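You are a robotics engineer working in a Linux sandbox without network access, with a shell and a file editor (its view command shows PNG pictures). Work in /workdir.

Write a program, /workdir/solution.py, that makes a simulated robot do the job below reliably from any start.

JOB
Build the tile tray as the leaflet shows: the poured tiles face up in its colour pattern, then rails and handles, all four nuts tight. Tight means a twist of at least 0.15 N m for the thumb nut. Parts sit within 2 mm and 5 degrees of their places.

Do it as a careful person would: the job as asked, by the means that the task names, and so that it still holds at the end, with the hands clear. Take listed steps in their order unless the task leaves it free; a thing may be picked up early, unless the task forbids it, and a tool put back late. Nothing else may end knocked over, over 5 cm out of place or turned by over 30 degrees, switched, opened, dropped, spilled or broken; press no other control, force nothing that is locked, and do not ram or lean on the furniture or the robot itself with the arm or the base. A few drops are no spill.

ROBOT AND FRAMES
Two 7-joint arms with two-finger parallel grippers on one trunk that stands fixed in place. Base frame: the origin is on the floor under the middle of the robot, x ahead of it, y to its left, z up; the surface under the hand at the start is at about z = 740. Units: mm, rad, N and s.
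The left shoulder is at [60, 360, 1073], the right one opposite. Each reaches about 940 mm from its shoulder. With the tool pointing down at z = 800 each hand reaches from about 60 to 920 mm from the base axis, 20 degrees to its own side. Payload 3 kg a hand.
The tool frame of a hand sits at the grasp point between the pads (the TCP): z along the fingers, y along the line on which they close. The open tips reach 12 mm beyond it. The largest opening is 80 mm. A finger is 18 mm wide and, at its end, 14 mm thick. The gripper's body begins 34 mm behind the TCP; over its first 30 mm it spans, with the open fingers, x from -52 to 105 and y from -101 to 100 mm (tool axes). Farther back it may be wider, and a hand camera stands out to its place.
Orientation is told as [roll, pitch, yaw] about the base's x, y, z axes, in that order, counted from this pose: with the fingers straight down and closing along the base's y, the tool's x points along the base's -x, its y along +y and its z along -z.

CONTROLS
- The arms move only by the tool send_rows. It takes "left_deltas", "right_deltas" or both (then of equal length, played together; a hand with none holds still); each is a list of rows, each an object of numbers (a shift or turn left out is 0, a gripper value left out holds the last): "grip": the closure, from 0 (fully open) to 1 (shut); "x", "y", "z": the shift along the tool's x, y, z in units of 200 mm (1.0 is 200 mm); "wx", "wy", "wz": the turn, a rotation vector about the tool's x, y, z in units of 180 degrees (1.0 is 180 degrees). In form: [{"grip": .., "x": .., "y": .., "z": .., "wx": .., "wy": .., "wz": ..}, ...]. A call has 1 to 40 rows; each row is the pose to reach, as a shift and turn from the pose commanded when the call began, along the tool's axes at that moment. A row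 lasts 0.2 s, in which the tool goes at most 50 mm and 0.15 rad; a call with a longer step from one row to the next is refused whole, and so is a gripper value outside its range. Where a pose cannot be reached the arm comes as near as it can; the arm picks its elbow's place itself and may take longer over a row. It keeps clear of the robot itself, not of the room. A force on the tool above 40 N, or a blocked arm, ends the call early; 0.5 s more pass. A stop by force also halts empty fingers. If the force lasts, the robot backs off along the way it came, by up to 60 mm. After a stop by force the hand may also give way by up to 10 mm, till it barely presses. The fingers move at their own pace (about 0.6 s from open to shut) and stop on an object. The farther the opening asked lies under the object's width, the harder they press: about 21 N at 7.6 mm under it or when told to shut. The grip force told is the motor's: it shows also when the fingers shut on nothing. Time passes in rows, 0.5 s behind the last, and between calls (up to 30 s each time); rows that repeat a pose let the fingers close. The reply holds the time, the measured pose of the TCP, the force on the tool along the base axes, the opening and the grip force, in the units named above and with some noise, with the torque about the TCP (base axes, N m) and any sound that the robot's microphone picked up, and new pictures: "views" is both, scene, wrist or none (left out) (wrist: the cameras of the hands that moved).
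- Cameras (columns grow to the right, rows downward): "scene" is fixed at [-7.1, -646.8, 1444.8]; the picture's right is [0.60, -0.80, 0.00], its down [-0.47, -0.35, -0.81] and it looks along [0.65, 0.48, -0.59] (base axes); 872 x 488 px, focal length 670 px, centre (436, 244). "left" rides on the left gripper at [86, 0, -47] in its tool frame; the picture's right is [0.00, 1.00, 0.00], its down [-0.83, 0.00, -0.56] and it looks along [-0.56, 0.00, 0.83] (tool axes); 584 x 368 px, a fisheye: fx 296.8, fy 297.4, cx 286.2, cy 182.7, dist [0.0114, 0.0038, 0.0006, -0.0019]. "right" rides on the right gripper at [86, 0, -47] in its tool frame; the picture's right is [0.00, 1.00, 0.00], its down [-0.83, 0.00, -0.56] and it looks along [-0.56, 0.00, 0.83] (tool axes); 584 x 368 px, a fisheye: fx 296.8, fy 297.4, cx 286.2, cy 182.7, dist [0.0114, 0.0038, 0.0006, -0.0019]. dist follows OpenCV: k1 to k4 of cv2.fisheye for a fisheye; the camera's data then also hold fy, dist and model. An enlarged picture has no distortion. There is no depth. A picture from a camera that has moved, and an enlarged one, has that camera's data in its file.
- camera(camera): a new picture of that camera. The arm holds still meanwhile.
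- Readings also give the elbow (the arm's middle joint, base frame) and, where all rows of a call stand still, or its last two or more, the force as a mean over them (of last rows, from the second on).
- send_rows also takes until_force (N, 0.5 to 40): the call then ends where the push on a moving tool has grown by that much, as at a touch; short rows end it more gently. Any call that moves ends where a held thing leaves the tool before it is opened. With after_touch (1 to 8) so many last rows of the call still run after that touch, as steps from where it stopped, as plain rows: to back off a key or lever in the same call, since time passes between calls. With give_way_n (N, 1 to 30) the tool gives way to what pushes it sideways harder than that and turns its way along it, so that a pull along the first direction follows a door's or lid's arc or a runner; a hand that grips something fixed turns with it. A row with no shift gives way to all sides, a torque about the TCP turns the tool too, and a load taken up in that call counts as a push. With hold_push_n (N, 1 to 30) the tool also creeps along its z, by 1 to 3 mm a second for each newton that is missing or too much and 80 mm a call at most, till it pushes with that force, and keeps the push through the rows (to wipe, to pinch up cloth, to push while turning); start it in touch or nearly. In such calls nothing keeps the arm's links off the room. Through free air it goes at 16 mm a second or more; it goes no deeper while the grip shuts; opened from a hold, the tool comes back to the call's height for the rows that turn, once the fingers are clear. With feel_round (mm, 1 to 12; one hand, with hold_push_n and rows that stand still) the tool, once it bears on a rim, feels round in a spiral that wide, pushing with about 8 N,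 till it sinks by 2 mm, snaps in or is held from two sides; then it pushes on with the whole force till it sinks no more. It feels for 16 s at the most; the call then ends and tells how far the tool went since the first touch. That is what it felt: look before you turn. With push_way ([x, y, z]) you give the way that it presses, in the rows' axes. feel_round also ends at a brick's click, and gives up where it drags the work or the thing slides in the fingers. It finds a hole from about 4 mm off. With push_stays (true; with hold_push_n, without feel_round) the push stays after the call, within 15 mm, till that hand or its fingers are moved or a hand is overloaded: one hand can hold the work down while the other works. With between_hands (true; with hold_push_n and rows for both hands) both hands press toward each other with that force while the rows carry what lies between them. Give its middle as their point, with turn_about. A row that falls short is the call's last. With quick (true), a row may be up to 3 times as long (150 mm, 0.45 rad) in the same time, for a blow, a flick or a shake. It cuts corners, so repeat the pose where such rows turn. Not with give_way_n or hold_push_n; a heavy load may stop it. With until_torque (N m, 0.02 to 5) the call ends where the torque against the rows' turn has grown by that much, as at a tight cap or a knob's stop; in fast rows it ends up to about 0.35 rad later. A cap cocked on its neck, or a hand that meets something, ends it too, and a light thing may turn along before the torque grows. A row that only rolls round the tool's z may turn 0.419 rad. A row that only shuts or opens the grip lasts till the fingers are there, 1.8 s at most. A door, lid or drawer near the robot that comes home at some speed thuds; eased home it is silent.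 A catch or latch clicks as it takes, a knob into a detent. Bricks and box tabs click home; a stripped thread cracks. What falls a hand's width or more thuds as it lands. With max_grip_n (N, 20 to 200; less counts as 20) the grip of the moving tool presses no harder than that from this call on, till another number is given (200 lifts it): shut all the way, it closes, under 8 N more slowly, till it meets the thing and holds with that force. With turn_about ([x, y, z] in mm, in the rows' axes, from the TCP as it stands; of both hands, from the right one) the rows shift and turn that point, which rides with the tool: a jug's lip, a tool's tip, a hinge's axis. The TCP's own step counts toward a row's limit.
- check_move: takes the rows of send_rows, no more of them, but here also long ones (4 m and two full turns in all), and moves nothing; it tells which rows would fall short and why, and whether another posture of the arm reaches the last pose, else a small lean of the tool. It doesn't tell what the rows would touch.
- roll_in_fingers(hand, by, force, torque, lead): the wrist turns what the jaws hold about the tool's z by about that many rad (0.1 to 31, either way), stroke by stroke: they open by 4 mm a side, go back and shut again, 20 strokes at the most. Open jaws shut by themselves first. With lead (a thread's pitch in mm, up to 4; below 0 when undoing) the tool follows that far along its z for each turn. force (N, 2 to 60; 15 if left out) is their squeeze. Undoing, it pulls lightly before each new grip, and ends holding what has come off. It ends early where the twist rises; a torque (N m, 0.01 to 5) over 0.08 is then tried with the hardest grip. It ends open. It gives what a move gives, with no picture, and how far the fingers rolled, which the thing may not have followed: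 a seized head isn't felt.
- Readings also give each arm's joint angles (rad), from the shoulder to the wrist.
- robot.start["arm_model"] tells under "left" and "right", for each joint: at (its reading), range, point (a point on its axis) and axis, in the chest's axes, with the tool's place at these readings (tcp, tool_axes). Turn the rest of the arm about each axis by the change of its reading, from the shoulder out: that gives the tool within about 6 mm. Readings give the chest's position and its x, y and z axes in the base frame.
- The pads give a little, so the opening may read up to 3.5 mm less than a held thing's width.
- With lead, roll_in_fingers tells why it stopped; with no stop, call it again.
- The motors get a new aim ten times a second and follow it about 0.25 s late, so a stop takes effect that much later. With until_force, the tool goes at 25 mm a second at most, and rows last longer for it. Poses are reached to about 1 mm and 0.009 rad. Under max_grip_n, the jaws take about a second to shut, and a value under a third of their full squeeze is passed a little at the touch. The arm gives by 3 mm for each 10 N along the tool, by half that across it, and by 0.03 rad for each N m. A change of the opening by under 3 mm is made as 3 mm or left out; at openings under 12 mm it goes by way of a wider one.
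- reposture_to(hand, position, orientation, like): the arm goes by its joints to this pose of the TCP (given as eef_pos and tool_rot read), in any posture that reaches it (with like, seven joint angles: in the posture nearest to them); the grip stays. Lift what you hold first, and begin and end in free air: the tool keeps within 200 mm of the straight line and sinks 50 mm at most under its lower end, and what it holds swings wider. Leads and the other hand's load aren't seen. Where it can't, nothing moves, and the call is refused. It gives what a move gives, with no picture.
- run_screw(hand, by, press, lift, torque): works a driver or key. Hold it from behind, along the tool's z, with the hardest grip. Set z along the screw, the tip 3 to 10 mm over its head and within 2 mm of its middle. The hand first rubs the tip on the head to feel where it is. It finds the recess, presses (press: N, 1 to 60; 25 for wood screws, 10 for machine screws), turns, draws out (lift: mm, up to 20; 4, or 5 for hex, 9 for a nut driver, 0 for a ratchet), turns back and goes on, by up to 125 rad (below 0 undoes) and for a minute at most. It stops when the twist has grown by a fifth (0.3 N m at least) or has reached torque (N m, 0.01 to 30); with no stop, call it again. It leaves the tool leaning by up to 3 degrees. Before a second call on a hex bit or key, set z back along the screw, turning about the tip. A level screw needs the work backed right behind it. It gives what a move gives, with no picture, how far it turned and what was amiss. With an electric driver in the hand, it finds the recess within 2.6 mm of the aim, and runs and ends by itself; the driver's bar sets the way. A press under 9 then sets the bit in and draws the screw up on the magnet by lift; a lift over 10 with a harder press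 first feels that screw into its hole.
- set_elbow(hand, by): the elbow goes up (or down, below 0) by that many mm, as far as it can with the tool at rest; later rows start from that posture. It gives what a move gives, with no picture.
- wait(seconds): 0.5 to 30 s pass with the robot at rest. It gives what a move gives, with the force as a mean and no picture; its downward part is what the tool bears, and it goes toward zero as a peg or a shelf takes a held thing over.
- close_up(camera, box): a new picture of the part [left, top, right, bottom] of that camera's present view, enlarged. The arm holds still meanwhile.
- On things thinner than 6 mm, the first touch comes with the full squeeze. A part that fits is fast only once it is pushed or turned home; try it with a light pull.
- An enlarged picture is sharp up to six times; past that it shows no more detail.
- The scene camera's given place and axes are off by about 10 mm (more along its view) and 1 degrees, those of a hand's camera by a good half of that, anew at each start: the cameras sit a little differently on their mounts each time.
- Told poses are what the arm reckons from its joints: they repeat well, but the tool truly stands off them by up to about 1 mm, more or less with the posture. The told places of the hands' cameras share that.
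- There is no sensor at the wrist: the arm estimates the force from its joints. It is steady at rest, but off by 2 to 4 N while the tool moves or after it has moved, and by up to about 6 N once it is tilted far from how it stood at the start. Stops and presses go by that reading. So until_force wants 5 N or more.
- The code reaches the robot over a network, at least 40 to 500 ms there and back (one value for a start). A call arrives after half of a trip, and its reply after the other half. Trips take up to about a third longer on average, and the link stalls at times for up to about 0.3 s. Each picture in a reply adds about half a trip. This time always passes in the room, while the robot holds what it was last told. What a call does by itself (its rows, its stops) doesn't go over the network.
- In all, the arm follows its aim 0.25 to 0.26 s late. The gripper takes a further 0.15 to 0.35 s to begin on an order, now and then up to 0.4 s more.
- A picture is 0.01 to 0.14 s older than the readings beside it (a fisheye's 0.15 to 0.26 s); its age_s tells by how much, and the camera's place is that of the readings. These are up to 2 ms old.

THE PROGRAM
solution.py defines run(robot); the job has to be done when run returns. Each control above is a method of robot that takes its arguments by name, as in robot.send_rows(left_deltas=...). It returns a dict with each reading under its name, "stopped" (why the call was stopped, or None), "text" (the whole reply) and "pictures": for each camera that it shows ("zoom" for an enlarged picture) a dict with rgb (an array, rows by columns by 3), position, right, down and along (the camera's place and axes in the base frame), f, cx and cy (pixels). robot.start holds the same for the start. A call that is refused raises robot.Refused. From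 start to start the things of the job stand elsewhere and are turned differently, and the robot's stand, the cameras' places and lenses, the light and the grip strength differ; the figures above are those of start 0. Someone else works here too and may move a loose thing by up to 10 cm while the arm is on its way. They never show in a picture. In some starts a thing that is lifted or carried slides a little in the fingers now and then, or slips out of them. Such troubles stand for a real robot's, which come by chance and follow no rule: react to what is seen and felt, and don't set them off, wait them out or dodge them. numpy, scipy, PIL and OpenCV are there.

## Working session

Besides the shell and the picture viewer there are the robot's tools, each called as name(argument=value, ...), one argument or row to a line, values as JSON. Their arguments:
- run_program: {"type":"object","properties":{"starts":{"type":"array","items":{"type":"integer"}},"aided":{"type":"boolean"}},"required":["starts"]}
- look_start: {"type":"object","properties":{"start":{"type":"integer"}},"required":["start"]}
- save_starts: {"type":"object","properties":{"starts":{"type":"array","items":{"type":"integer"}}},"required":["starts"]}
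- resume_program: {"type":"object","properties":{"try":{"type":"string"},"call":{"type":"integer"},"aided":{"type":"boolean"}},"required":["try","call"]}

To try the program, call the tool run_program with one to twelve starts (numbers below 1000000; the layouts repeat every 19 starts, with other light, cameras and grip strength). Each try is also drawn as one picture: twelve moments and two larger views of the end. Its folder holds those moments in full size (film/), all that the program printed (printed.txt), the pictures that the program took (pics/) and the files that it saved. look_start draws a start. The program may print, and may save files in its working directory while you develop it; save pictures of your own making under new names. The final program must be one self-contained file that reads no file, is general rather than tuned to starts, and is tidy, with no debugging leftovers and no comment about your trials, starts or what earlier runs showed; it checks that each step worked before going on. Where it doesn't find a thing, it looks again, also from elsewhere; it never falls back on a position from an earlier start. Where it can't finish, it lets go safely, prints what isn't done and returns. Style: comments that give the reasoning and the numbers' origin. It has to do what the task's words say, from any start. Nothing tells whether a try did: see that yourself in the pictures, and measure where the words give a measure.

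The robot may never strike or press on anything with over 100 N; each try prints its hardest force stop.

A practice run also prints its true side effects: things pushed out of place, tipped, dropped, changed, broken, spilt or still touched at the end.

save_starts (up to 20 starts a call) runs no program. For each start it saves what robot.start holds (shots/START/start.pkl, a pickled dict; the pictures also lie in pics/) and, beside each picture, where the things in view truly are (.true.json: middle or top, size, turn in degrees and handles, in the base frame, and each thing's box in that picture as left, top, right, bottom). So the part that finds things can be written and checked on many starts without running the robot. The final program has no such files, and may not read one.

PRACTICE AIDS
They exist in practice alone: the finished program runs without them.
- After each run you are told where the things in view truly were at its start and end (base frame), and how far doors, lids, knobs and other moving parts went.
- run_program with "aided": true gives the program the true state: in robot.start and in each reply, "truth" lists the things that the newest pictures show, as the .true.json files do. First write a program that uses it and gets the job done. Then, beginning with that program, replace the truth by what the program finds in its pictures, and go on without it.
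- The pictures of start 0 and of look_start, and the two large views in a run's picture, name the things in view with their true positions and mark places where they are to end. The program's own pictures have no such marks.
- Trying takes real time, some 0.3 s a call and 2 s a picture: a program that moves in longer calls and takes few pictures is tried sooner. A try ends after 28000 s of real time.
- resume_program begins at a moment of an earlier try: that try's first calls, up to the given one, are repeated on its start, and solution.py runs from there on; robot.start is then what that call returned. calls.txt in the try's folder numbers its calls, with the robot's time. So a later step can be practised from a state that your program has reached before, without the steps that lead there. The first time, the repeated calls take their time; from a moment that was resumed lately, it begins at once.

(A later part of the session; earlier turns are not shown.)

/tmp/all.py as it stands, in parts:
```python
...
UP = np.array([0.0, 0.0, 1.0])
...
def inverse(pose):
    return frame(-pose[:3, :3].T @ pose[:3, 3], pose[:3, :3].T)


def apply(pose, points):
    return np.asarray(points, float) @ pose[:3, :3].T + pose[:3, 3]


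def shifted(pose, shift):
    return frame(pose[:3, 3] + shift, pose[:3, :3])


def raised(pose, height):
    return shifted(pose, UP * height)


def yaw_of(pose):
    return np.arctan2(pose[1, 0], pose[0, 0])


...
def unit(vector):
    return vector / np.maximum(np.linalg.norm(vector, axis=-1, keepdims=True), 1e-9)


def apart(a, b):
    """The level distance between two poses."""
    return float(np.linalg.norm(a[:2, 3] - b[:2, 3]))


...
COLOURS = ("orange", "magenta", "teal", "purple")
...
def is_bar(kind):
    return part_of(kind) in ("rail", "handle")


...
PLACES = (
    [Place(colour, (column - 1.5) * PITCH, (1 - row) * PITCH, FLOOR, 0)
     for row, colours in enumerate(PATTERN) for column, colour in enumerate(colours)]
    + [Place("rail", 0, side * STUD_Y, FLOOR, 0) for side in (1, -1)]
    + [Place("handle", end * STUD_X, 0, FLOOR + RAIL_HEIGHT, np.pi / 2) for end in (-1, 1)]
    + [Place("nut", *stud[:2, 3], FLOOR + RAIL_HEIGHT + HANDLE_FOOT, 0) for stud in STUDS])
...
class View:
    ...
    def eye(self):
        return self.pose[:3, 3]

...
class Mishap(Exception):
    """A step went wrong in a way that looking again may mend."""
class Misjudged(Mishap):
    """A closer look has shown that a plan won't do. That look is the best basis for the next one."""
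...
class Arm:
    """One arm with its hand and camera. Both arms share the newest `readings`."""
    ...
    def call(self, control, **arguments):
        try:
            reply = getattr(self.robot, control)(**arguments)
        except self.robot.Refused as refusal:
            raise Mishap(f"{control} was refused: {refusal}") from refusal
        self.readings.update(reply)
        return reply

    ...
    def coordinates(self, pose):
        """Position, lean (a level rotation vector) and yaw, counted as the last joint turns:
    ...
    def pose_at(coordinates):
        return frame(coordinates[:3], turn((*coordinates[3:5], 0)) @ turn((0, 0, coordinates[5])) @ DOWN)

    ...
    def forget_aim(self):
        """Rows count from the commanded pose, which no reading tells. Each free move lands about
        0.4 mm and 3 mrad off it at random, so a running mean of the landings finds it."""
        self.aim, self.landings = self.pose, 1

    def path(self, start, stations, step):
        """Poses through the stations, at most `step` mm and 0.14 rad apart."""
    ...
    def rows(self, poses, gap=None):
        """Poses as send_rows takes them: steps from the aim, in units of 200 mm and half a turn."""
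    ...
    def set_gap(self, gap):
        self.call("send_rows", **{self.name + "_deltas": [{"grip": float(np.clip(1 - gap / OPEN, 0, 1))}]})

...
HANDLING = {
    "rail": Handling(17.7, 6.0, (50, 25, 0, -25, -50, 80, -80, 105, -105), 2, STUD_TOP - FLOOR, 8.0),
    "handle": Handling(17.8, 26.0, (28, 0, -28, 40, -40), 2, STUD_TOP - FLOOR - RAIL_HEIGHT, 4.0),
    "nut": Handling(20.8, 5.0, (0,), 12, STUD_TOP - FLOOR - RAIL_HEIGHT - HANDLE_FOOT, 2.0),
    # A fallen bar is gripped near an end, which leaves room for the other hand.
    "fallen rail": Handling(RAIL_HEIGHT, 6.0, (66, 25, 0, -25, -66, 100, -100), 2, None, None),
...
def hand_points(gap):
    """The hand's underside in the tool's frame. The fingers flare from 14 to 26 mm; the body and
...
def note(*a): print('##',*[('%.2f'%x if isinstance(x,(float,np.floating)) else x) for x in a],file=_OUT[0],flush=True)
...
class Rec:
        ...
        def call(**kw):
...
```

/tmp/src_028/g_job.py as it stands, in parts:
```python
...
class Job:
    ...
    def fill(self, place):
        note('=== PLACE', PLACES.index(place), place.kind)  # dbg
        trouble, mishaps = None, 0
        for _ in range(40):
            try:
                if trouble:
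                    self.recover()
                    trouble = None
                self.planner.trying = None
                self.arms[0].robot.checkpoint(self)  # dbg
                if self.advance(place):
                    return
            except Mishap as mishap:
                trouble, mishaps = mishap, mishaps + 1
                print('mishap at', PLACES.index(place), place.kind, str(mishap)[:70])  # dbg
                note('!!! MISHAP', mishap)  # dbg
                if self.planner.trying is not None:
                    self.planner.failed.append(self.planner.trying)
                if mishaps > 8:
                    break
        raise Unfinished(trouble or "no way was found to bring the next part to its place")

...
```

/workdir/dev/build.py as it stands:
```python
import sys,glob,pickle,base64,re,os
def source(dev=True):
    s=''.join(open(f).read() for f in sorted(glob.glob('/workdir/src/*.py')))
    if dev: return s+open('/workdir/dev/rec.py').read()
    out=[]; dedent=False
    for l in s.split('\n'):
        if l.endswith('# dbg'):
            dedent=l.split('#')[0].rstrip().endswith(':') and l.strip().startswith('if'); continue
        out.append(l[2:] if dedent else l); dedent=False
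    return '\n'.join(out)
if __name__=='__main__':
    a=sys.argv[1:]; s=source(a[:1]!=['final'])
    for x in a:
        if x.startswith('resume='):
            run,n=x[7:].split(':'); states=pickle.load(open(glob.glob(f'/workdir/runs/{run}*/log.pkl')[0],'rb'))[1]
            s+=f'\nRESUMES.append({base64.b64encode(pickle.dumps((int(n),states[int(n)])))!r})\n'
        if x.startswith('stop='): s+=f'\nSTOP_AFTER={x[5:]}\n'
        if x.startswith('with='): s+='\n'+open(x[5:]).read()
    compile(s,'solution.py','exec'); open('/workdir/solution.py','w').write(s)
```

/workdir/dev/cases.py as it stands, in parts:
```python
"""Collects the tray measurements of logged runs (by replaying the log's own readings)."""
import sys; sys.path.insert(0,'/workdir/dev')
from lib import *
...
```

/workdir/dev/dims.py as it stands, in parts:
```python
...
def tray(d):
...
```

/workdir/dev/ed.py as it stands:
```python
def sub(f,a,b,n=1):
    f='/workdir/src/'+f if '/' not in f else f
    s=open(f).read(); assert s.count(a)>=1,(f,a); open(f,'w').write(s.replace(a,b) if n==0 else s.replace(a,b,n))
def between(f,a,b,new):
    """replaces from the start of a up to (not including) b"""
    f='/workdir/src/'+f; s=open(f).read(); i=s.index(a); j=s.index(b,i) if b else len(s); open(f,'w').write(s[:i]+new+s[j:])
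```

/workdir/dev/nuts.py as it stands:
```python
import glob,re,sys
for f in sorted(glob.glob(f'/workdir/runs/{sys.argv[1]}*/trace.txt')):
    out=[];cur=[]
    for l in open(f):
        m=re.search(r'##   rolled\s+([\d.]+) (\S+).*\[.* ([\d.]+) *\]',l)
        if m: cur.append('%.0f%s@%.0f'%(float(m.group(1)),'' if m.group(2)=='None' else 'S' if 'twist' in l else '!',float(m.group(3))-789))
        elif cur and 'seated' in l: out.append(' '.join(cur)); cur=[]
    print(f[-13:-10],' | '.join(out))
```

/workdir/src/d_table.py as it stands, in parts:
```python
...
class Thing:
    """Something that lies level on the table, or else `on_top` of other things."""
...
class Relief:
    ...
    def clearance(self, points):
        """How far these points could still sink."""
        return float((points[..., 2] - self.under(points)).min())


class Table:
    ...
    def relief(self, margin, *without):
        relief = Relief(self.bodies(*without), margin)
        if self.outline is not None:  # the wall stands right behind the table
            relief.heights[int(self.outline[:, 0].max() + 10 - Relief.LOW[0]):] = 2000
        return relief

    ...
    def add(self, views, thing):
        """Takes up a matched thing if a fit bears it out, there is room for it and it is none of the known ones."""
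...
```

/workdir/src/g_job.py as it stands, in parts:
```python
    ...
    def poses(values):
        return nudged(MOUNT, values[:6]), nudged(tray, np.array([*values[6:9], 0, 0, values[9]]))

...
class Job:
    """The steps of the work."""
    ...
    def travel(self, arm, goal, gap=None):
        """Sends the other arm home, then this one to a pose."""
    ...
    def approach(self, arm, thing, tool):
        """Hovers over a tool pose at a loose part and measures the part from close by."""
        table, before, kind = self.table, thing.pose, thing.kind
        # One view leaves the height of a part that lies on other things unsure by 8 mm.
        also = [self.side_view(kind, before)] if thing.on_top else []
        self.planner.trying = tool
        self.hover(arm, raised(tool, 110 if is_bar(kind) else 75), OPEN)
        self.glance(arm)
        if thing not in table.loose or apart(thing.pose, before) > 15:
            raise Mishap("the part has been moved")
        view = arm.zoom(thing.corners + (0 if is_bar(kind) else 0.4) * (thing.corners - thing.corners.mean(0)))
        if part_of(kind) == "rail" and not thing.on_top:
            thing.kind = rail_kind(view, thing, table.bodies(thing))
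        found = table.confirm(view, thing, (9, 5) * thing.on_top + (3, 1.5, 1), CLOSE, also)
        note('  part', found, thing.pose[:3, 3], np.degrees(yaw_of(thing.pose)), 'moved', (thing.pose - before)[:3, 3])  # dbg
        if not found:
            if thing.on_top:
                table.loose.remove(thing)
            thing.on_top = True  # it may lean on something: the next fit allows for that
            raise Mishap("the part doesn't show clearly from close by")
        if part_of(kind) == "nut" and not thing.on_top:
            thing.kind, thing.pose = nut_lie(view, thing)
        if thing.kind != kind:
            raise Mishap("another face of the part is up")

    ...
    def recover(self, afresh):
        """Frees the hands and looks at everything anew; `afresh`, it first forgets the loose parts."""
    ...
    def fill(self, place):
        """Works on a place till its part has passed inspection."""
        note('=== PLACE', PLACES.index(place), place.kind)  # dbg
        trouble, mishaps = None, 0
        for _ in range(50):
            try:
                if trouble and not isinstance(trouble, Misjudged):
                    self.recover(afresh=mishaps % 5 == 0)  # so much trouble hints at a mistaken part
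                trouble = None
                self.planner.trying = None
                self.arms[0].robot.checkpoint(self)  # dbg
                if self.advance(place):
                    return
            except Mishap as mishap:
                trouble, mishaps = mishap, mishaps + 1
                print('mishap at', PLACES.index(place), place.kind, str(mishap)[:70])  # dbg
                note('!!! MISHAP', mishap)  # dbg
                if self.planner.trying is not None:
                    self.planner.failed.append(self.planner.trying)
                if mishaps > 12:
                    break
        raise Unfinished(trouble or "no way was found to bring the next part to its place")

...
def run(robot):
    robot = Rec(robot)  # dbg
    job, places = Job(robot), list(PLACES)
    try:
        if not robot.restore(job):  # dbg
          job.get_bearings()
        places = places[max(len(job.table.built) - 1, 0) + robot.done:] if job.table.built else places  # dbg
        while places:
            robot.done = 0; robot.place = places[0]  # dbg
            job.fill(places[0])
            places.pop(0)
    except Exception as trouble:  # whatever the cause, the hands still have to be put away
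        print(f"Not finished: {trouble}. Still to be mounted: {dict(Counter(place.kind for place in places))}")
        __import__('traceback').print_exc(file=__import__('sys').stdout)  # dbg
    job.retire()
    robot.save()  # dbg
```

```bash
cd /workdir; cp -r src dev/bak/src_054; cat > dev/xdrop2.py <<'EOF'
_line_up=Job.line_up; _dropped=set(); _rng=[None]
def _dropping(self,arm,place):
    if _rng[0] is None: _rng[0]=np.random.default_rng(int(abs(arm.aim[0,3]*1000)))
    r=_rng[0]; table=self.table
    if place.kind not in COLOURS and place not in _dropped:
        _,seat=self.planner.seat(arm,arm.held,place,table.relief(2),leeway=3)
        if seat is not None:
            _dropped.add(place)
            outward=unit(seat[:3,3]-apply(table.tray.pose,UP*place.z))
            goal=shifted(seat@inverse(arm.held),outward*35*is_bar(place.kind)+UP*(HANDLING[place.kind].entry+14))
            a,b=arm.coordinates(arm.aim),arm.coordinates(goal); d=np.linalg.norm((b-a)[:2]); share=1-r.uniform(0,min(230,0.7*d))/d
            pose=arm.pose_at(a+(b-a)*share); pose[2,3]=goal[2,3]
            pts=np.vstack([hand_points(70),apply(arm.held,Thing(place.kind,np.eye(4)).points)])
            pose=raised(pose,max(10-table.relief(12).clearance(apply(pose,pts)),0))
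            self.travel(arm,pose); arm.set_gap(60); spot=(inverse(table.tray.pose)@pose@arm.held)
            print('drop',PLACES.index(place),spot[:3,3].round(),np.degrees(yaw_of(spot)).round()); note('DROP',spot[:3,3])
            raise Mishap('test')
    return _line_up(self,arm,place)
Job.line_up=_dropping
EOF
sed -i "s/^        __import__('traceback').print_exc(file=__import__('sys').stdout)  # dbg/        isinstance(trouble, Unfinished) or __import__('traceback').print_exc(file=__import__('sys').stdout)  # dbg/" src/g_job.py
python3 dev/build.py with=dev/xdrop2.py
```

```text
(no output)
```

run_program(
  starts=[342,345,348,353],
)

```text
start 342: the program ran to its end; ended at 2425 s after 902 calls; force stops 0; side effects: none; picture: runs/055_start342/film.png
truly, at the start (base frame, mm): tray base middle [635.0, 30.0, 760.0], turned 85.0 degrees; poured tile middle [640.0, 378.0, 744.0], turned 14.0 degrees; poured tile middle [797.0, 369.0, 744.0], turned -32.0 degrees; poured tile middle [475.0, 525.0, 744.0], turned -27.0 degrees; poured tile middle [776.0, 273.0, 744.0], turned 26.0 degrees; poured tile middle [538.0, 256.0, 744.0], turned 136.0 degrees; poured tile middle [469.0, 413.0, 744.0], turned -130.0 degrees; poured tile middle [467.0, -1.0, 744.0], turned 31.0 degrees; poured tile middle [572.0, 451.0, 744.0], turned 171.0 degrees; poured tile middle [692.0, 565.0, 744.0], turned 84.0 degrees; poured tile middle [666.0, 495.0, 744.0], turned -83.0 degrees; poured tile middle [556.0, 340.0, 744.0], turned -103.0 degrees; poured tile middle [696.0, 260.0, 744.0], turned -92.0 degrees; side rail middle [731.0, -405.0, 748.0], turned 90.0 degrees; tray handle middle [564.0, -237.0, 758.0], turned -90.0 degrees; side rail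 middle [625.0, -202.0, 748.0], turned 0.0 degrees
truly, at the end (base frame, mm): tray base middle [622.0, 36.0, 760.0], turned 96.0 degrees; poured tile middle [667.0, 121.0, 756.0], turned -84.0 degrees; poured tile middle [613.0, 115.0, 756.0], turned 6.0 degrees; poured tile middle [677.0, 15.0, 756.0], turned -174.0 degrees; poured tile middle [561.0, 111.0, 756.0], turned -84.0 degrees; poured tile middle [572.0, 5.0, 756.0], turned -174.0 degrees; poured tile middle [624.0, 10.0, 756.0], turned 96.0 degrees; poured tile middle [566.0, 57.0, 756.0], turned 96.0 degrees; poured tile middle [672.0, 68.0, 756.0], turned -175.0 degrees; poured tile middle [682.0, -38.0, 756.0], turned 96.0 degrees; poured tile middle [619.0, 63.0, 756.0], turned -85.0 degrees; poured tile middle [629.0, -43.0, 756.0], turned -84.0 degrees; poured tile middle [576.0, -48.0, 756.0], turned -175.0 degrees; side rail middle [714.0, 45.0, 760.0], turned 96.0 degrees; tray handle middle [610.0, 156.0, 786.0], turned -84.0 degrees; side rail middle [529.0, 27.0, 760.0], turned -84.0 degrees
mending 0 orange
drop 12 [-158.   58.   55.] -2.0
mishap at 12 rail test
mishap at 12 rail another face of the part is up
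mishap at 12 rail the fingers met something on their way down
mishap at 13 rail another face of the part is up
drop 13 [-85. -80.  55.] -27.0
mishap at 13 rail test
drop 14 [-220.   48.   55.] -92.0
mishap at 14 handle test
drop 15 [83.  9. 55.] -91.0
mishap at 15 handle test
drop 16 [-237.  110.   55.] -51.0
mishap at 16 nut test
drop 17 [-1. -8. 55.] 158.0
mishap at 17 nut test
mishap at 17 nut there is no room for the fingers
drop 18 [ -2. 128.  55.] -37.0
mishap at 18 nut test
drop 19 [-257. -134.   96.] -49.0
mishap at 19 nut test

start 345: the program ran to its end; ended at 2495 s after 983 calls; force stops 1, the hardest at 40 N; side effects: none; picture: runs/055_start345/film.png
truly, at the start (base frame, mm): tray base middle [695.0, -47.0, 760.0], turned -53.0 degrees; poured tile middle [863.0, 168.0, 744.0], turned -83.0 degrees; poured tile middle [674.0, 394.0, 744.0], turned -78.0 degrees; poured tile middle [582.0, 332.0, 744.0], turned 136.0 degrees; poured tile middle [753.0, 234.0, 744.0], turned 154.0 degrees; poured tile middle [574.0, 541.0, 744.0], turned -65.0 degrees; poured tile middle [583.0, 202.0, 744.0], turned 171.0 degrees; poured tile middle [679.0, 177.0, 744.0], turned 175.0 degrees; poured tile middle [671.0, 283.0, 744.0], turned -79.0 degrees; poured tile middle [503.0, 209.0, 744.0], turned -48.0 degrees; poured tile middle [891.0, 383.0, 744.0], turned 166.0 degrees; poured tile middle [678.0, 521.0, 744.0], turned -115.0 degrees; poured tile middle [844.0, 254.0, 744.0], turned -178.0 degrees; side rail middle [507.0, -200.0, 748.0], turned -92.0 degrees; tray handle middle [674.0, -309.0, 758.0], turned -80.0 degrees; side rail middle [683.0, -250.0, 748.0], turned 2.0 degrees
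truly, at the end (base frame, mm): tray base middle [638.0, -40.0, 760.0], turned -75.0 degrees; poured tile middle [669.0, 50.0, 756.0], turned -165.0 degrees; poured tile middle [658.0, -117.0, 756.0], turned -165.0 degrees; poured tile middle [631.0, -15.0, 756.0], turned -165.0 degrees; poured tile middle [710.0, -103.0, 756.0], turned -165.0 degrees; poured tile middle [682.0, -1.0, 756.0], turned -165.0 degrees; poured tile middle [645.0, -66.0, 756.0], turned -165.0 degrees; poured tile middle [580.0, -29.0, 756.0], turned -165.0 degrees; poured tile middle [594.0, -79.0, 756.0], turned -165.0 degrees; poured tile middle [566.0, 23.0, 756.0], turned 15.0 degrees; poured tile middle [696.0, -52.0, 756.0], turned 105.0 degrees; poured tile middle [618.0, 36.0, 756.0], turned -75.0 degrees; poured tile middle [607.0, -131.0, 756.0], turned 105.0 degrees; side rail middle [548.0, -64.0, 760.0], turned -75.0 degrees; tray handle middle [607.0, 75.0, 786.0], turned -76.0 degrees; side rail middle [727.0, -17.0, 760.0], turned 105.0 degrees
drop 12 [-35. 140.  55.] 175.0
mishap at 12 rail test
drop 13 [-71. -86.  55.] -40.0
mishap at 13 rail test
drop 14 [-170.    5.   55.] -91.0
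mishap at 14 handle test
drop 15 [-7.  3. 55.] -90.0
mishap at 15 handle test
drop 16 [-161.  118.   55.] -49.0
mishap at 16 nut test
mishap at 17 nut another face of the part is up
drop 17 [ 11. -11.  55.] -52.0
mishap at 17 nut test
mishap at 17 nut there is no room for the fingers
mishap at 17 nut there is no room for the fingers
drop 18 [-48.  98.  55.] -56.0
mishap at 18 nut test
drop 19 [-191.  -81.   55.] -46.0
mishap at 19 nut test
mishap at 19 nut another face of the part is up
mishap at 19 nut the part won't go into its place

start 348: the program ran to its end; ended at 2587 s after 1106 calls; force stops 0; side effects: none; picture: runs/055_start348/film.png
truly, at the start (base frame, mm): tray base middle [789.0, 19.0, 760.0], turned -84.0 degrees; poured tile middle [820.0, 474.0, 744.0], turned -98.0 degrees; poured tile middle [821.0, 230.0, 744.0], turned -124.0 degrees; poured tile middle [724.0, 233.0, 744.0], turned 49.0 degrees; poured tile middle [807.0, 346.0, 744.0], turned -9.0 degrees; poured tile middle [663.0, 318.0, 744.0], turned -172.0 degrees; poured tile middle [568.0, 319.0, 744.0], turned 166.0 degrees; poured tile middle [578.0, 161.0, 744.0], turned -34.0 degrees; poured tile middle [743.0, 561.0, 744.0], turned -89.0 degrees; poured tile middle [576.0, 536.0, 744.0], turned -107.0 degrees; poured tile middle [591.0, 453.0, 744.0], turned -179.0 degrees; poured tile middle [733.0, 406.0, 744.0], turned 105.0 degrees; poured tile middle [885.0, 368.0, 744.0], turned -155.0 degrees; side rail middle [781.0, -179.0, 748.0], turned 15.0 degrees; tray handle middle [684.0, -503.0, 758.0], turned 94.0 degrees; side rail middle [574.0, -35.0, 748.0], turned -103.0 degrees
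truly, at the end (base frame, mm): tray base middle [656.0, -19.0, 760.0], turned -83.0 degrees; poured tile middle [613.0, -104.0, 756.0], turned -83.0 degrees; poured tile middle [706.0, 13.0, 756.0], turned -84.0 degrees; poured tile middle [659.0, -46.0, 756.0], turned 97.0 degrees; poured tile middle [594.0, 54.0, 756.0], turned 7.0 degrees; poured tile middle [607.0, -52.0, 756.0], turned 97.0 degrees; poured tile middle [653.0, 7.0, 756.0], turned -173.0 degrees; poured tile middle [600.0, 1.0, 756.0], turned 7.0 degrees; poured tile middle [647.0, 60.0, 756.0], turned -173.0 degrees; poured tile middle [718.0, -92.0, 756.0], turned -83.0 degrees; poured tile middle [712.0, -39.0, 756.0], turned 97.0 degrees; poured tile middle [665.0, -98.0, 756.0], turned 7.0 degrees; poured tile middle [699.0, 66.0, 756.0], turned 97.0 degrees; side rail middle [564.0, -30.0, 760.0], turned 97.0 degrees; tray handle middle [670.0, -138.0, 786.0], turned 97.0 degrees; side rail middle [748.0, -8.0, 760.0], turned -83.0 degrees
drop 12 [-168.   51.   55.] -53.0
mishap at 12 rail test
drop 13 [-89. -79.  55.] 25.0
mishap at 13 rail test
drop 14 [-203.  -41.   55.] -96.0
mishap at 14 handle test
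drop 15 [73. -9. 55.] -91.0
mishap at 15 handle test
drop 16 [-131.   85.   55.] -33.0
mishap at 16 nut test
drop 17 [  1. -11.  55.] 161.0
mishap at 17 nut test
drop 18 [117.  93.  68.] -0.0
mishap at 18 nut test
mishap at 18 nut another face of the part is up
mishap at 19 nut another face of the part is up
mishap at 19 nut another face of the part is up
drop 19 [-170.  -23.   69.] -57.0
mishap at 19 nut test
mishap at 19 nut another face of the part is up
mishap at 19 nut another face of the part is up
mishap at 19 nut another face of the part is up
mishap at 19 nut the part has been moved
mishap at 19 nut another face of the part is up

start 353: the program ran to its end; ended at 2375 s after 888 calls; force stops 0; side effects: none; picture: runs/055_start353/film.png
truly, at the start (base frame, mm): tray base middle [578.0, 8.0, 760.0], turned 95.0 degrees; poured tile middle [791.0, 46.0, 744.0], turned -142.0 degrees; poured tile middle [596.0, 494.0, 744.0], turned -151.0 degrees; poured tile middle [572.0, 274.0, 744.0], turned 108.0 degrees; poured tile middle [677.0, 487.0, 744.0], turned 83.0 degrees; poured tile middle [471.0, 187.0, 744.0], turned 2.0 degrees; poured tile middle [662.0, 224.0, 744.0], turned 106.0 degrees; poured tile middle [558.0, 370.0, 744.0], turned -168.0 degrees; poured tile middle [736.0, 390.0, 744.0], turned -82.0 degrees; poured tile middle [804.0, 148.0, 744.0], turned 77.0 degrees; poured tile middle [464.0, 304.0, 744.0], turned 139.0 degrees; poured tile middle [510.0, 451.0, 744.0], turned -87.0 degrees; poured tile middle [797.0, 229.0, 744.0], turned 50.0 degrees; side rail middle [592.0, -162.0, 748.0], turned 0.0 degrees; tray handle middle [550.0, -286.0, 758.0], turned 85.0 degrees; side rail middle [558.0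, -208.0, 748.0], turned 0.0 degrees
truly, at the end (base frame, mm): tray base middle [573.0, 6.0, 760.0], turned 94.0 degrees; poured tile middle [620.0, 89.0, 756.0], turned -86.0 degrees; poured tile middle [624.0, 36.0, 756.0], turned 94.0 degrees; poured tile middle [575.0, -20.0, 756.0], turned 4.0 degrees; poured tile middle [514.0, 81.0, 756.0], turned 4.0 degrees; poured tile middle [522.0, -25.0, 756.0], turned -86.0 degrees; poured tile middle [518.0, 28.0, 756.0], turned 4.0 degrees; poured tile middle [628.0, -17.0, 756.0], turned 94.0 degrees; poured tile middle [567.0, 85.0, 756.0], turned -176.0 degrees; poured tile middle [631.0, -69.0, 756.0], turned 4.0 degrees; poured tile middle [571.0, 32.0, 756.0], turned -176.0 degrees; poured tile middle [579.0, -73.0, 756.0], turned -176.0 degrees; poured tile middle [526.0, -78.0, 756.0], turned 4.0 degrees; side rail middle [480.0, -1.0, 760.0], turned -86.0 degrees; tray handle middle [563.0, 125.0, 786.0], turned 94.0 degrees; side rail middle [665.0, 12.0, 760.0], turned 94.0 degrees
drop 12 [-101.   50.   55.] -134.0
mishap at 12 rail test
drop 13 [-53. -88.  55.] -28.0
mishap at 13 rail test
drop 14 [-177.    9.   55.] -92.0
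mishap at 14 handle test
drop 15 [-21.   5.  55.] -91.0
mishap at 15 handle test
drop 16 [-121.   93.   69.] -30.0
mishap at 16 nut test
mishap at 16 nut the part won't go into its place
drop 17 [ 82. -68.  55.] -3.0
mishap at 17 nut test
mishap at 17 nut there is no room for the fingers
drop 18 [101.  90.  69.] -4.0
mishap at 18 nut test
drop 19 [-200.   -2.   55.] -56.0
mishap at 19 nut test
```

```bash
cd /workdir; n=$(grep -n "PLACE 18" runs/055_start348/trace.txt | cut -d: -f1); tail -n +$n runs/055_start348/trace.txt | grep "^##" | grep -v "survey\|checkpoint\|held\|rolled\|picked\|tray\|stud" | cut -c1-120 | head -80; python3 dev/nuts.py 055; ls runs/055_start348/film | tail -4; python3 - <<'EOF'
import cv2,numpy as np
ims=[]
for s in (342,345,348,353):
    im=cv2.imread(f'/workdir/runs/055_start{s}/film.png'); print(im.shape); ims.append(im)
EOF
```

```text
## === PLACE 18 nut
## pick nut right [ 571.62 -256.42  740.  ] cost 0.29 lean 0.00 swing 0.10
##   part True [ 571.96 -257.44  740.03] -1.88 moved [ 0.34 -1.02  0.03]
##   lie 0.06 0.07
## DROP [116.56  93.1   68.45]
## !!! MISHAP test
## pick nut left [528.8   55.21 740.  ] cost 0.22 lean 0.00 swing 0.10
##   part True [529.59  59.1  740.  ] 1.03 moved [0.79 3.89 0.  ]
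##   lie -0.72 2.82
## !!! MISHAP another face of the part is up
## pick upturned nut left [528.31  56.15 740.  ] cost -0.02 lean 22.35 swing 0.10
##   part True [528.64  58.73 740.02] 1.75 moved [0.33 2.58 0.02]
##   lie -0.68 4.14
## set down fallen nut [560. 220. 740.]
## pick fallen nut right [560.23 219.5  740.  ] cost -0.02 lean 42.40 swing 0.16
##   part True [566.18 215.54 740.  ] 178.96 moved [ 5.95 -3.96  0.  ]
##   lie -0.10 3.98
## set down nut [580. 260. 740.]
## pick nut left [580.15 259.95 740.  ] cost 0.28 lean 0.00 swing 0.16
##   part True [585.43 252.9  740.07] 119.34 moved [ 5.28 -7.05  0.07]
##   lie 0.09 0.27
##   nut [-0.26 -0.32 -3.92] [ 0. -4. -3.]
##   seated 0.98 0.97 1.46 [1.   0.25 1.03] [0. 0. 0.] 0.97
## === PLACE 19 nut
## pick nut right [ 593.08 -202.14  740.  ] cost 0.38 lean 11.46 swing 0.25
##   part True [ 596.91 -201.54  740.  ] 3.94 moved [ 3.83  0.61 -0.  ]
##   lie 0.04 2.00
## !!! MISHAP another face of the part is up
## pick fallen nut right [ 593.13 -203.74  740.  ] cost -0.02 lean 22.35 swing 0.14
##   part True [ 593.81 -204.35  740.02] -82.72 moved [ 0.68 -0.61  0.02]
##   lie 0.27 6.24
## set down nut [ 600. -280.  740.]
## pick nut right [ 600.28 -279.92  740.  ] cost -0.01 lean 0.00 swing 0.09
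##   part True [ 601.83 -276.11  740.  ] -90.39 moved [1.55 3.8  0.  ]
##   lie -0.97 3.77
## !!! MISHAP another face of the part is up
## pick upturned nut right [ 602.09 -276.41  740.  ] cost -0.02 lean 22.35 swing 0.21
##   part True [ 599.99 -273.99  740.02] -91.91 moved [-2.1   2.42  0.01]
##   lie -1.20 4.22
## set down fallen nut [ 600. -280.  740.]
## pick fallen nut right [ 599.96 -279.83  740.  ] cost -0.02 lean 22.35 swing 0.56
##   part True [ 596.23 -274.4   740.06] -91.90 moved [-3.73  5.42  0.06]
##   lie 0.35 6.15
## set down nut [ 600. -280.  740.]
## pick nut right [ 600.48 -280.32  740.  ] cost -0.01 lean 0.00 swing 0.60
##   part True [ 600.5  -273.88  740.05] -90.19 moved [0.01 6.44 0.05]
##   lie 0.04 0.11
## DROP [-170.38  -23.26   69.11]
## !!! MISHAP test
## pick nut right [ 711.09 -189.24  740.  ] cost 0.70 lean 20.63 swing 0.01
##   part True [ 709.19 -185.51  740.  ] -0.52 moved [-1.89  3.72 -0.  ]
##   lie 0.22 4.36
## !!! MISHAP another face of the part is up
## drag fallen nut right [ 710.6  -189.98  740.  ] [ 45.93 -38.6    0.  ] cost 0.60
##   part True [ 710.44 -189.04  740.01] -18.45 moved [-0.16  0.95  0.02]
##   lie 0.47 6.11
## pick nut right [ 719.48 -195.41  740.  ] cost 0.70 lean 20.63 swing 0.26
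##   part True [ 720.07 -194.81  740.01] 0.58 moved [0.59 0.6  0.01]
##   lie -0.97 4.36
## !!! MISHAP another face of the part is up
## pick nut right [ 720.92 -197.54  740.  ] cost 0.38 lean 11.46 swing 0.09
##   part True [ 719.86 -195.29  740.03] 0.16 moved [-1.06  2.25  0.03]
##   lie -1.05 3.50
## !!! MISHAP another face of the part is up
## pick upturned nut right [ 720.38 -197.65  740.03] cost -0.02 lean 22.35 swing 0.18
##   part True [ 719.6  -196.01  740.05] -3.47 moved [-0.78  1.65  0.02]
##   lie -1.31 3.51
## set down fallen nut [ 760. -260.  740.]
## pick fallen nut right [ 760.29 -259.77  740.  ] cost -0.02 lean 22.35 swing 0.45
## !!! MISHAP the part has been moved
## pick nut right [ 746.45 -262.16  740.  ] cost 0.28 lean 0.00 swing 0.24
##   part True [ 747.49 -261.16  740.  ] 1.58 moved [ 1.04  1.   -0.  ]
##   lie 0.01 1.10
## !!! MISHAP another face of the part is up
## pick fallen nut right [ 745.26 -262.89  740.  ] cost -0.02 lean 22.35 swing 0.01
##   part True [ 745.35 -261.31  740.03] -63.29 moved [0.09 1.58 0.03]
##   lie 0.45 5.40
## set down nut [ 760. -260.  740.]
## pick nut right [ 760.44 -259.76  740.  ] cost -0.01 lean 0.00 swing 0.28
##   part True [ 757.63 -256.82  740.04] -60.33 moved [-2.82  2.94  0.04]
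342 19@4 17@-2 3S@-2 4S@-2 6@-2 2S@-1 6@-2 | 19@3 16@-1 9@-1 1S@-0 3S@-0 6@0 7S@1 | 19@3 16@-1 8S@0 6@1 0S@1 0S@1 | 18@2 16@-0 4S@-1 1S@-1
345 19@4 17@-2 10@-2 8S@-2 4S@-2 | 18@2 16@-3 4S@-3 4S@-3 6@-3 6@-2 8@-2 | 19@4 16@-2 10@0 11@2 10@3 | 18@3 16@-2 9@-3 9S@-4 6@-3
348 19@3 17@-2 2S@-2 3S@-2 0S@-3 | 19@5 16@-1 3S@-1 3S@-1 3S@-0 4S@2 6@2 0S@-0 2S@0 | 19@6 16@-0 4S@0 4S@1 4S@3 5S@1 0S@1 | 18@4 16@-2 4S@-2 6@-2 10@-2 0S@-2
353 19@4 16@-0 14@-1 2S@-1 6@-1 | 19@3 16@-2 9S@-2 6@-1 8@-0 12@0 | 19@4 17@-1 10@0 8@0 2S@0 | 19@4 17@-1 9@-0 4S@0 4S@0 6@1
08_1219s.png
09_1702s.png
10_2102s.png
11_2587s.png
(1000, 1280, 3)
(1000, 1280, 3)
(1000, 1280, 3)
(1000, 1280, 3)
```

```bash
cd /workdir; cat > /tmp/e.py <<'EOF'
import sys; sys.path.insert(0,'/workdir/dev')
from ed import *
sub('g_job.py','''raise Mishap("another face of the part is up")''','''raise Misjudged("another face of the part is up")''')
sub('g_job.py','''                trouble, mishaps = mishap, mishaps + 1
''','''                trouble = None if isinstance(mishap, Misjudged) else mishap
                mishaps += trouble is not None
''')
sub('g_job.py','''                if trouble and not isinstance(trouble, Misjudged):
                    self.recover(afresh=mishaps % 5 == 0)  # so much trouble hints at a mistaken part
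                trouble = None
''','''                if trouble:
                    self.recover(afresh=mishaps % 5 == 0)  # so much trouble hints at a mistaken part
                    trouble = None
''')
EOF
python3 /tmp/e.py; sed -n '/    def fill/,/    def retire/p' src/g_job.py
```

```text
    def fill(self, place):
        """Works on a place till its part has passed inspection."""
        note('=== PLACE', PLACES.index(place), place.kind)  # dbg
        trouble, mishaps = None, 0
        for _ in range(50):
            try:
                if trouble:
                    self.recover(afresh=mishaps % 5 == 0)  # so much trouble hints at a mistaken part
                    trouble = None
                self.planner.trying = None
                self.arms[0].robot.checkpoint(self)  # dbg
                if self.advance(place):
                    return
            except Mishap as mishap:
                trouble = None if isinstance(mishap, Misjudged) else mishap
                mishaps += trouble is not None
                print('mishap at', PLACES.index(place), place.kind, str(mishap)[:70])  # dbg
                note('!!! MISHAP', mishap)  # dbg
                if self.planner.trying is not None:
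                    self.planner.failed.append(self.planner.trying)
                if mishaps > 12:
                    break
        raise Unfinished(trouble or "no way was found to bring the next part to its place")

    def retire(self):
```

View /workdir/runs/055_start348/film.png

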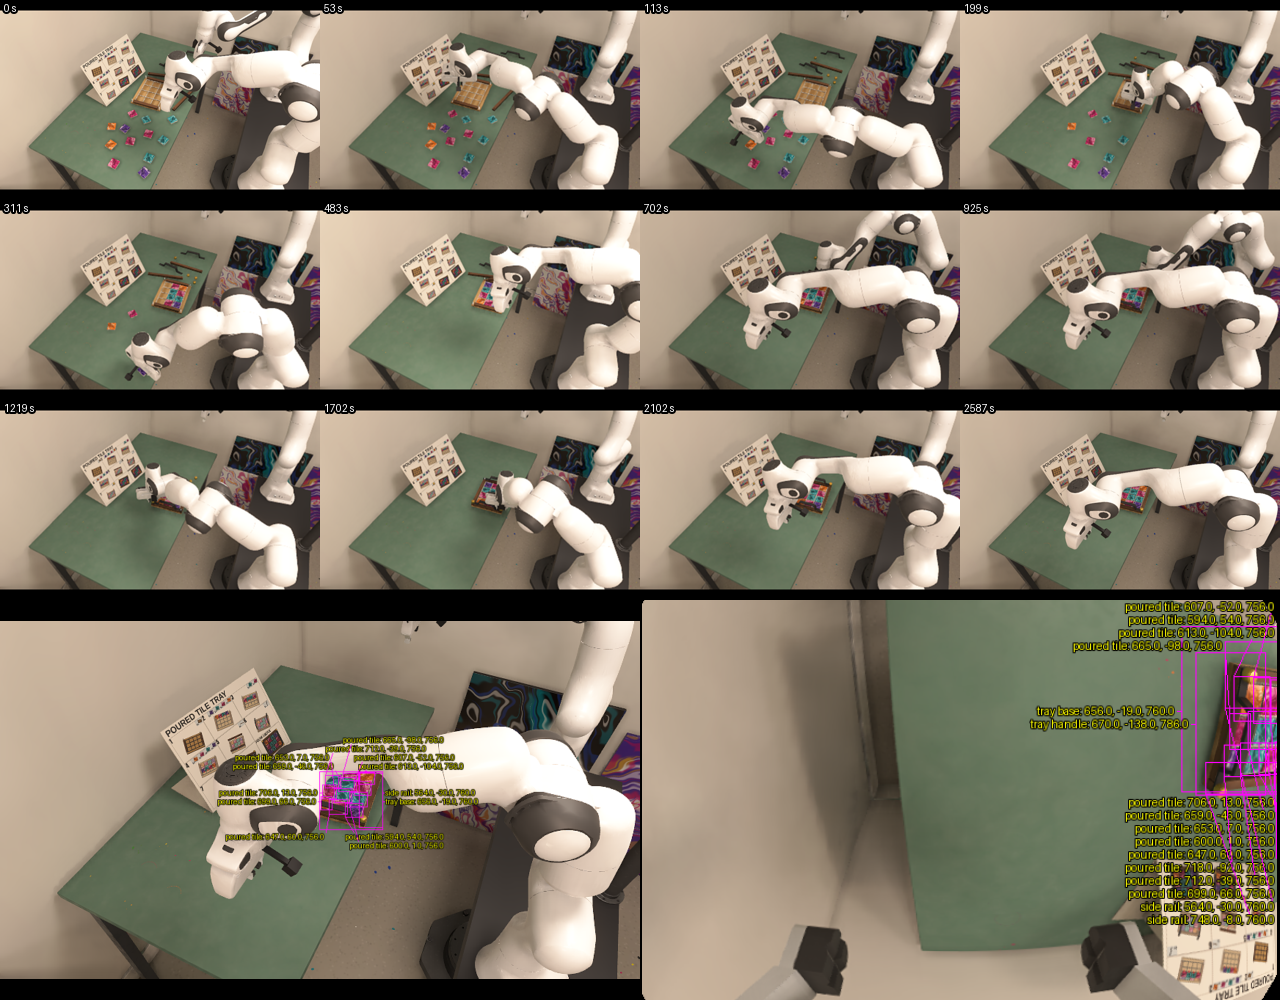

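```bash
cd /workdir; cat > /tmp/e.py <<'EOF'
import sys; sys.path.insert(0,'/workdir/dev')
from ed import *
sub('g_job.py','''                trouble = None if isinstance(mishap, Misjudged) else mishap
                mishaps += trouble is not None
''','''                if not isinstance(mishap, Misjudged):
                    trouble, mishaps = mishap, mishaps + 1
''')
EOF
python3 /tmp/e.py; cat > dev/xdrop3.py <<'EOF'
_send=Arm.send; _rng=[None]; _count=Counter()
def _slipping(self,stations,step,gap=None,**options):
    if self.thing and not options:
        if _rng[0] is None: _rng[0]=np.random.default_rng(int(abs(self.aim[0,3]*1000)))
        r=_rng[0]; poses=self.path(self.aim,stations,step); kind=self.thing.kind; place=self.robot.place
        if apart(self.aim,poses[-1])>80 and len(poses)>4 and _count[place]<1 and r.random()<(0.3 if kind in COLOURS else 0.7):
            _count[place]+=1
            k=int(r.integers(1,min(max(2,int(0.7*len(poses))),36))); poses=poses[:k+3]; rows=self.rows(poses)
            for row in rows[k:]: row['grip']=1-(HANDLING[kind].width+16)/80
            self.call('send_rows',**{self.name+'_deltas':rows}); self.forget_aim()
            note('DROP',kind,poses[k][:3,3]); raise Mishap('test %s %s'%(kind,poses[k][:3,3].round()))
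    return _send(self,stations,step,gap,**options)
Arm.send=_slipping
EOF
python3 dev/build.py with=dev/xdrop3.py
```

```text
(no output)
```

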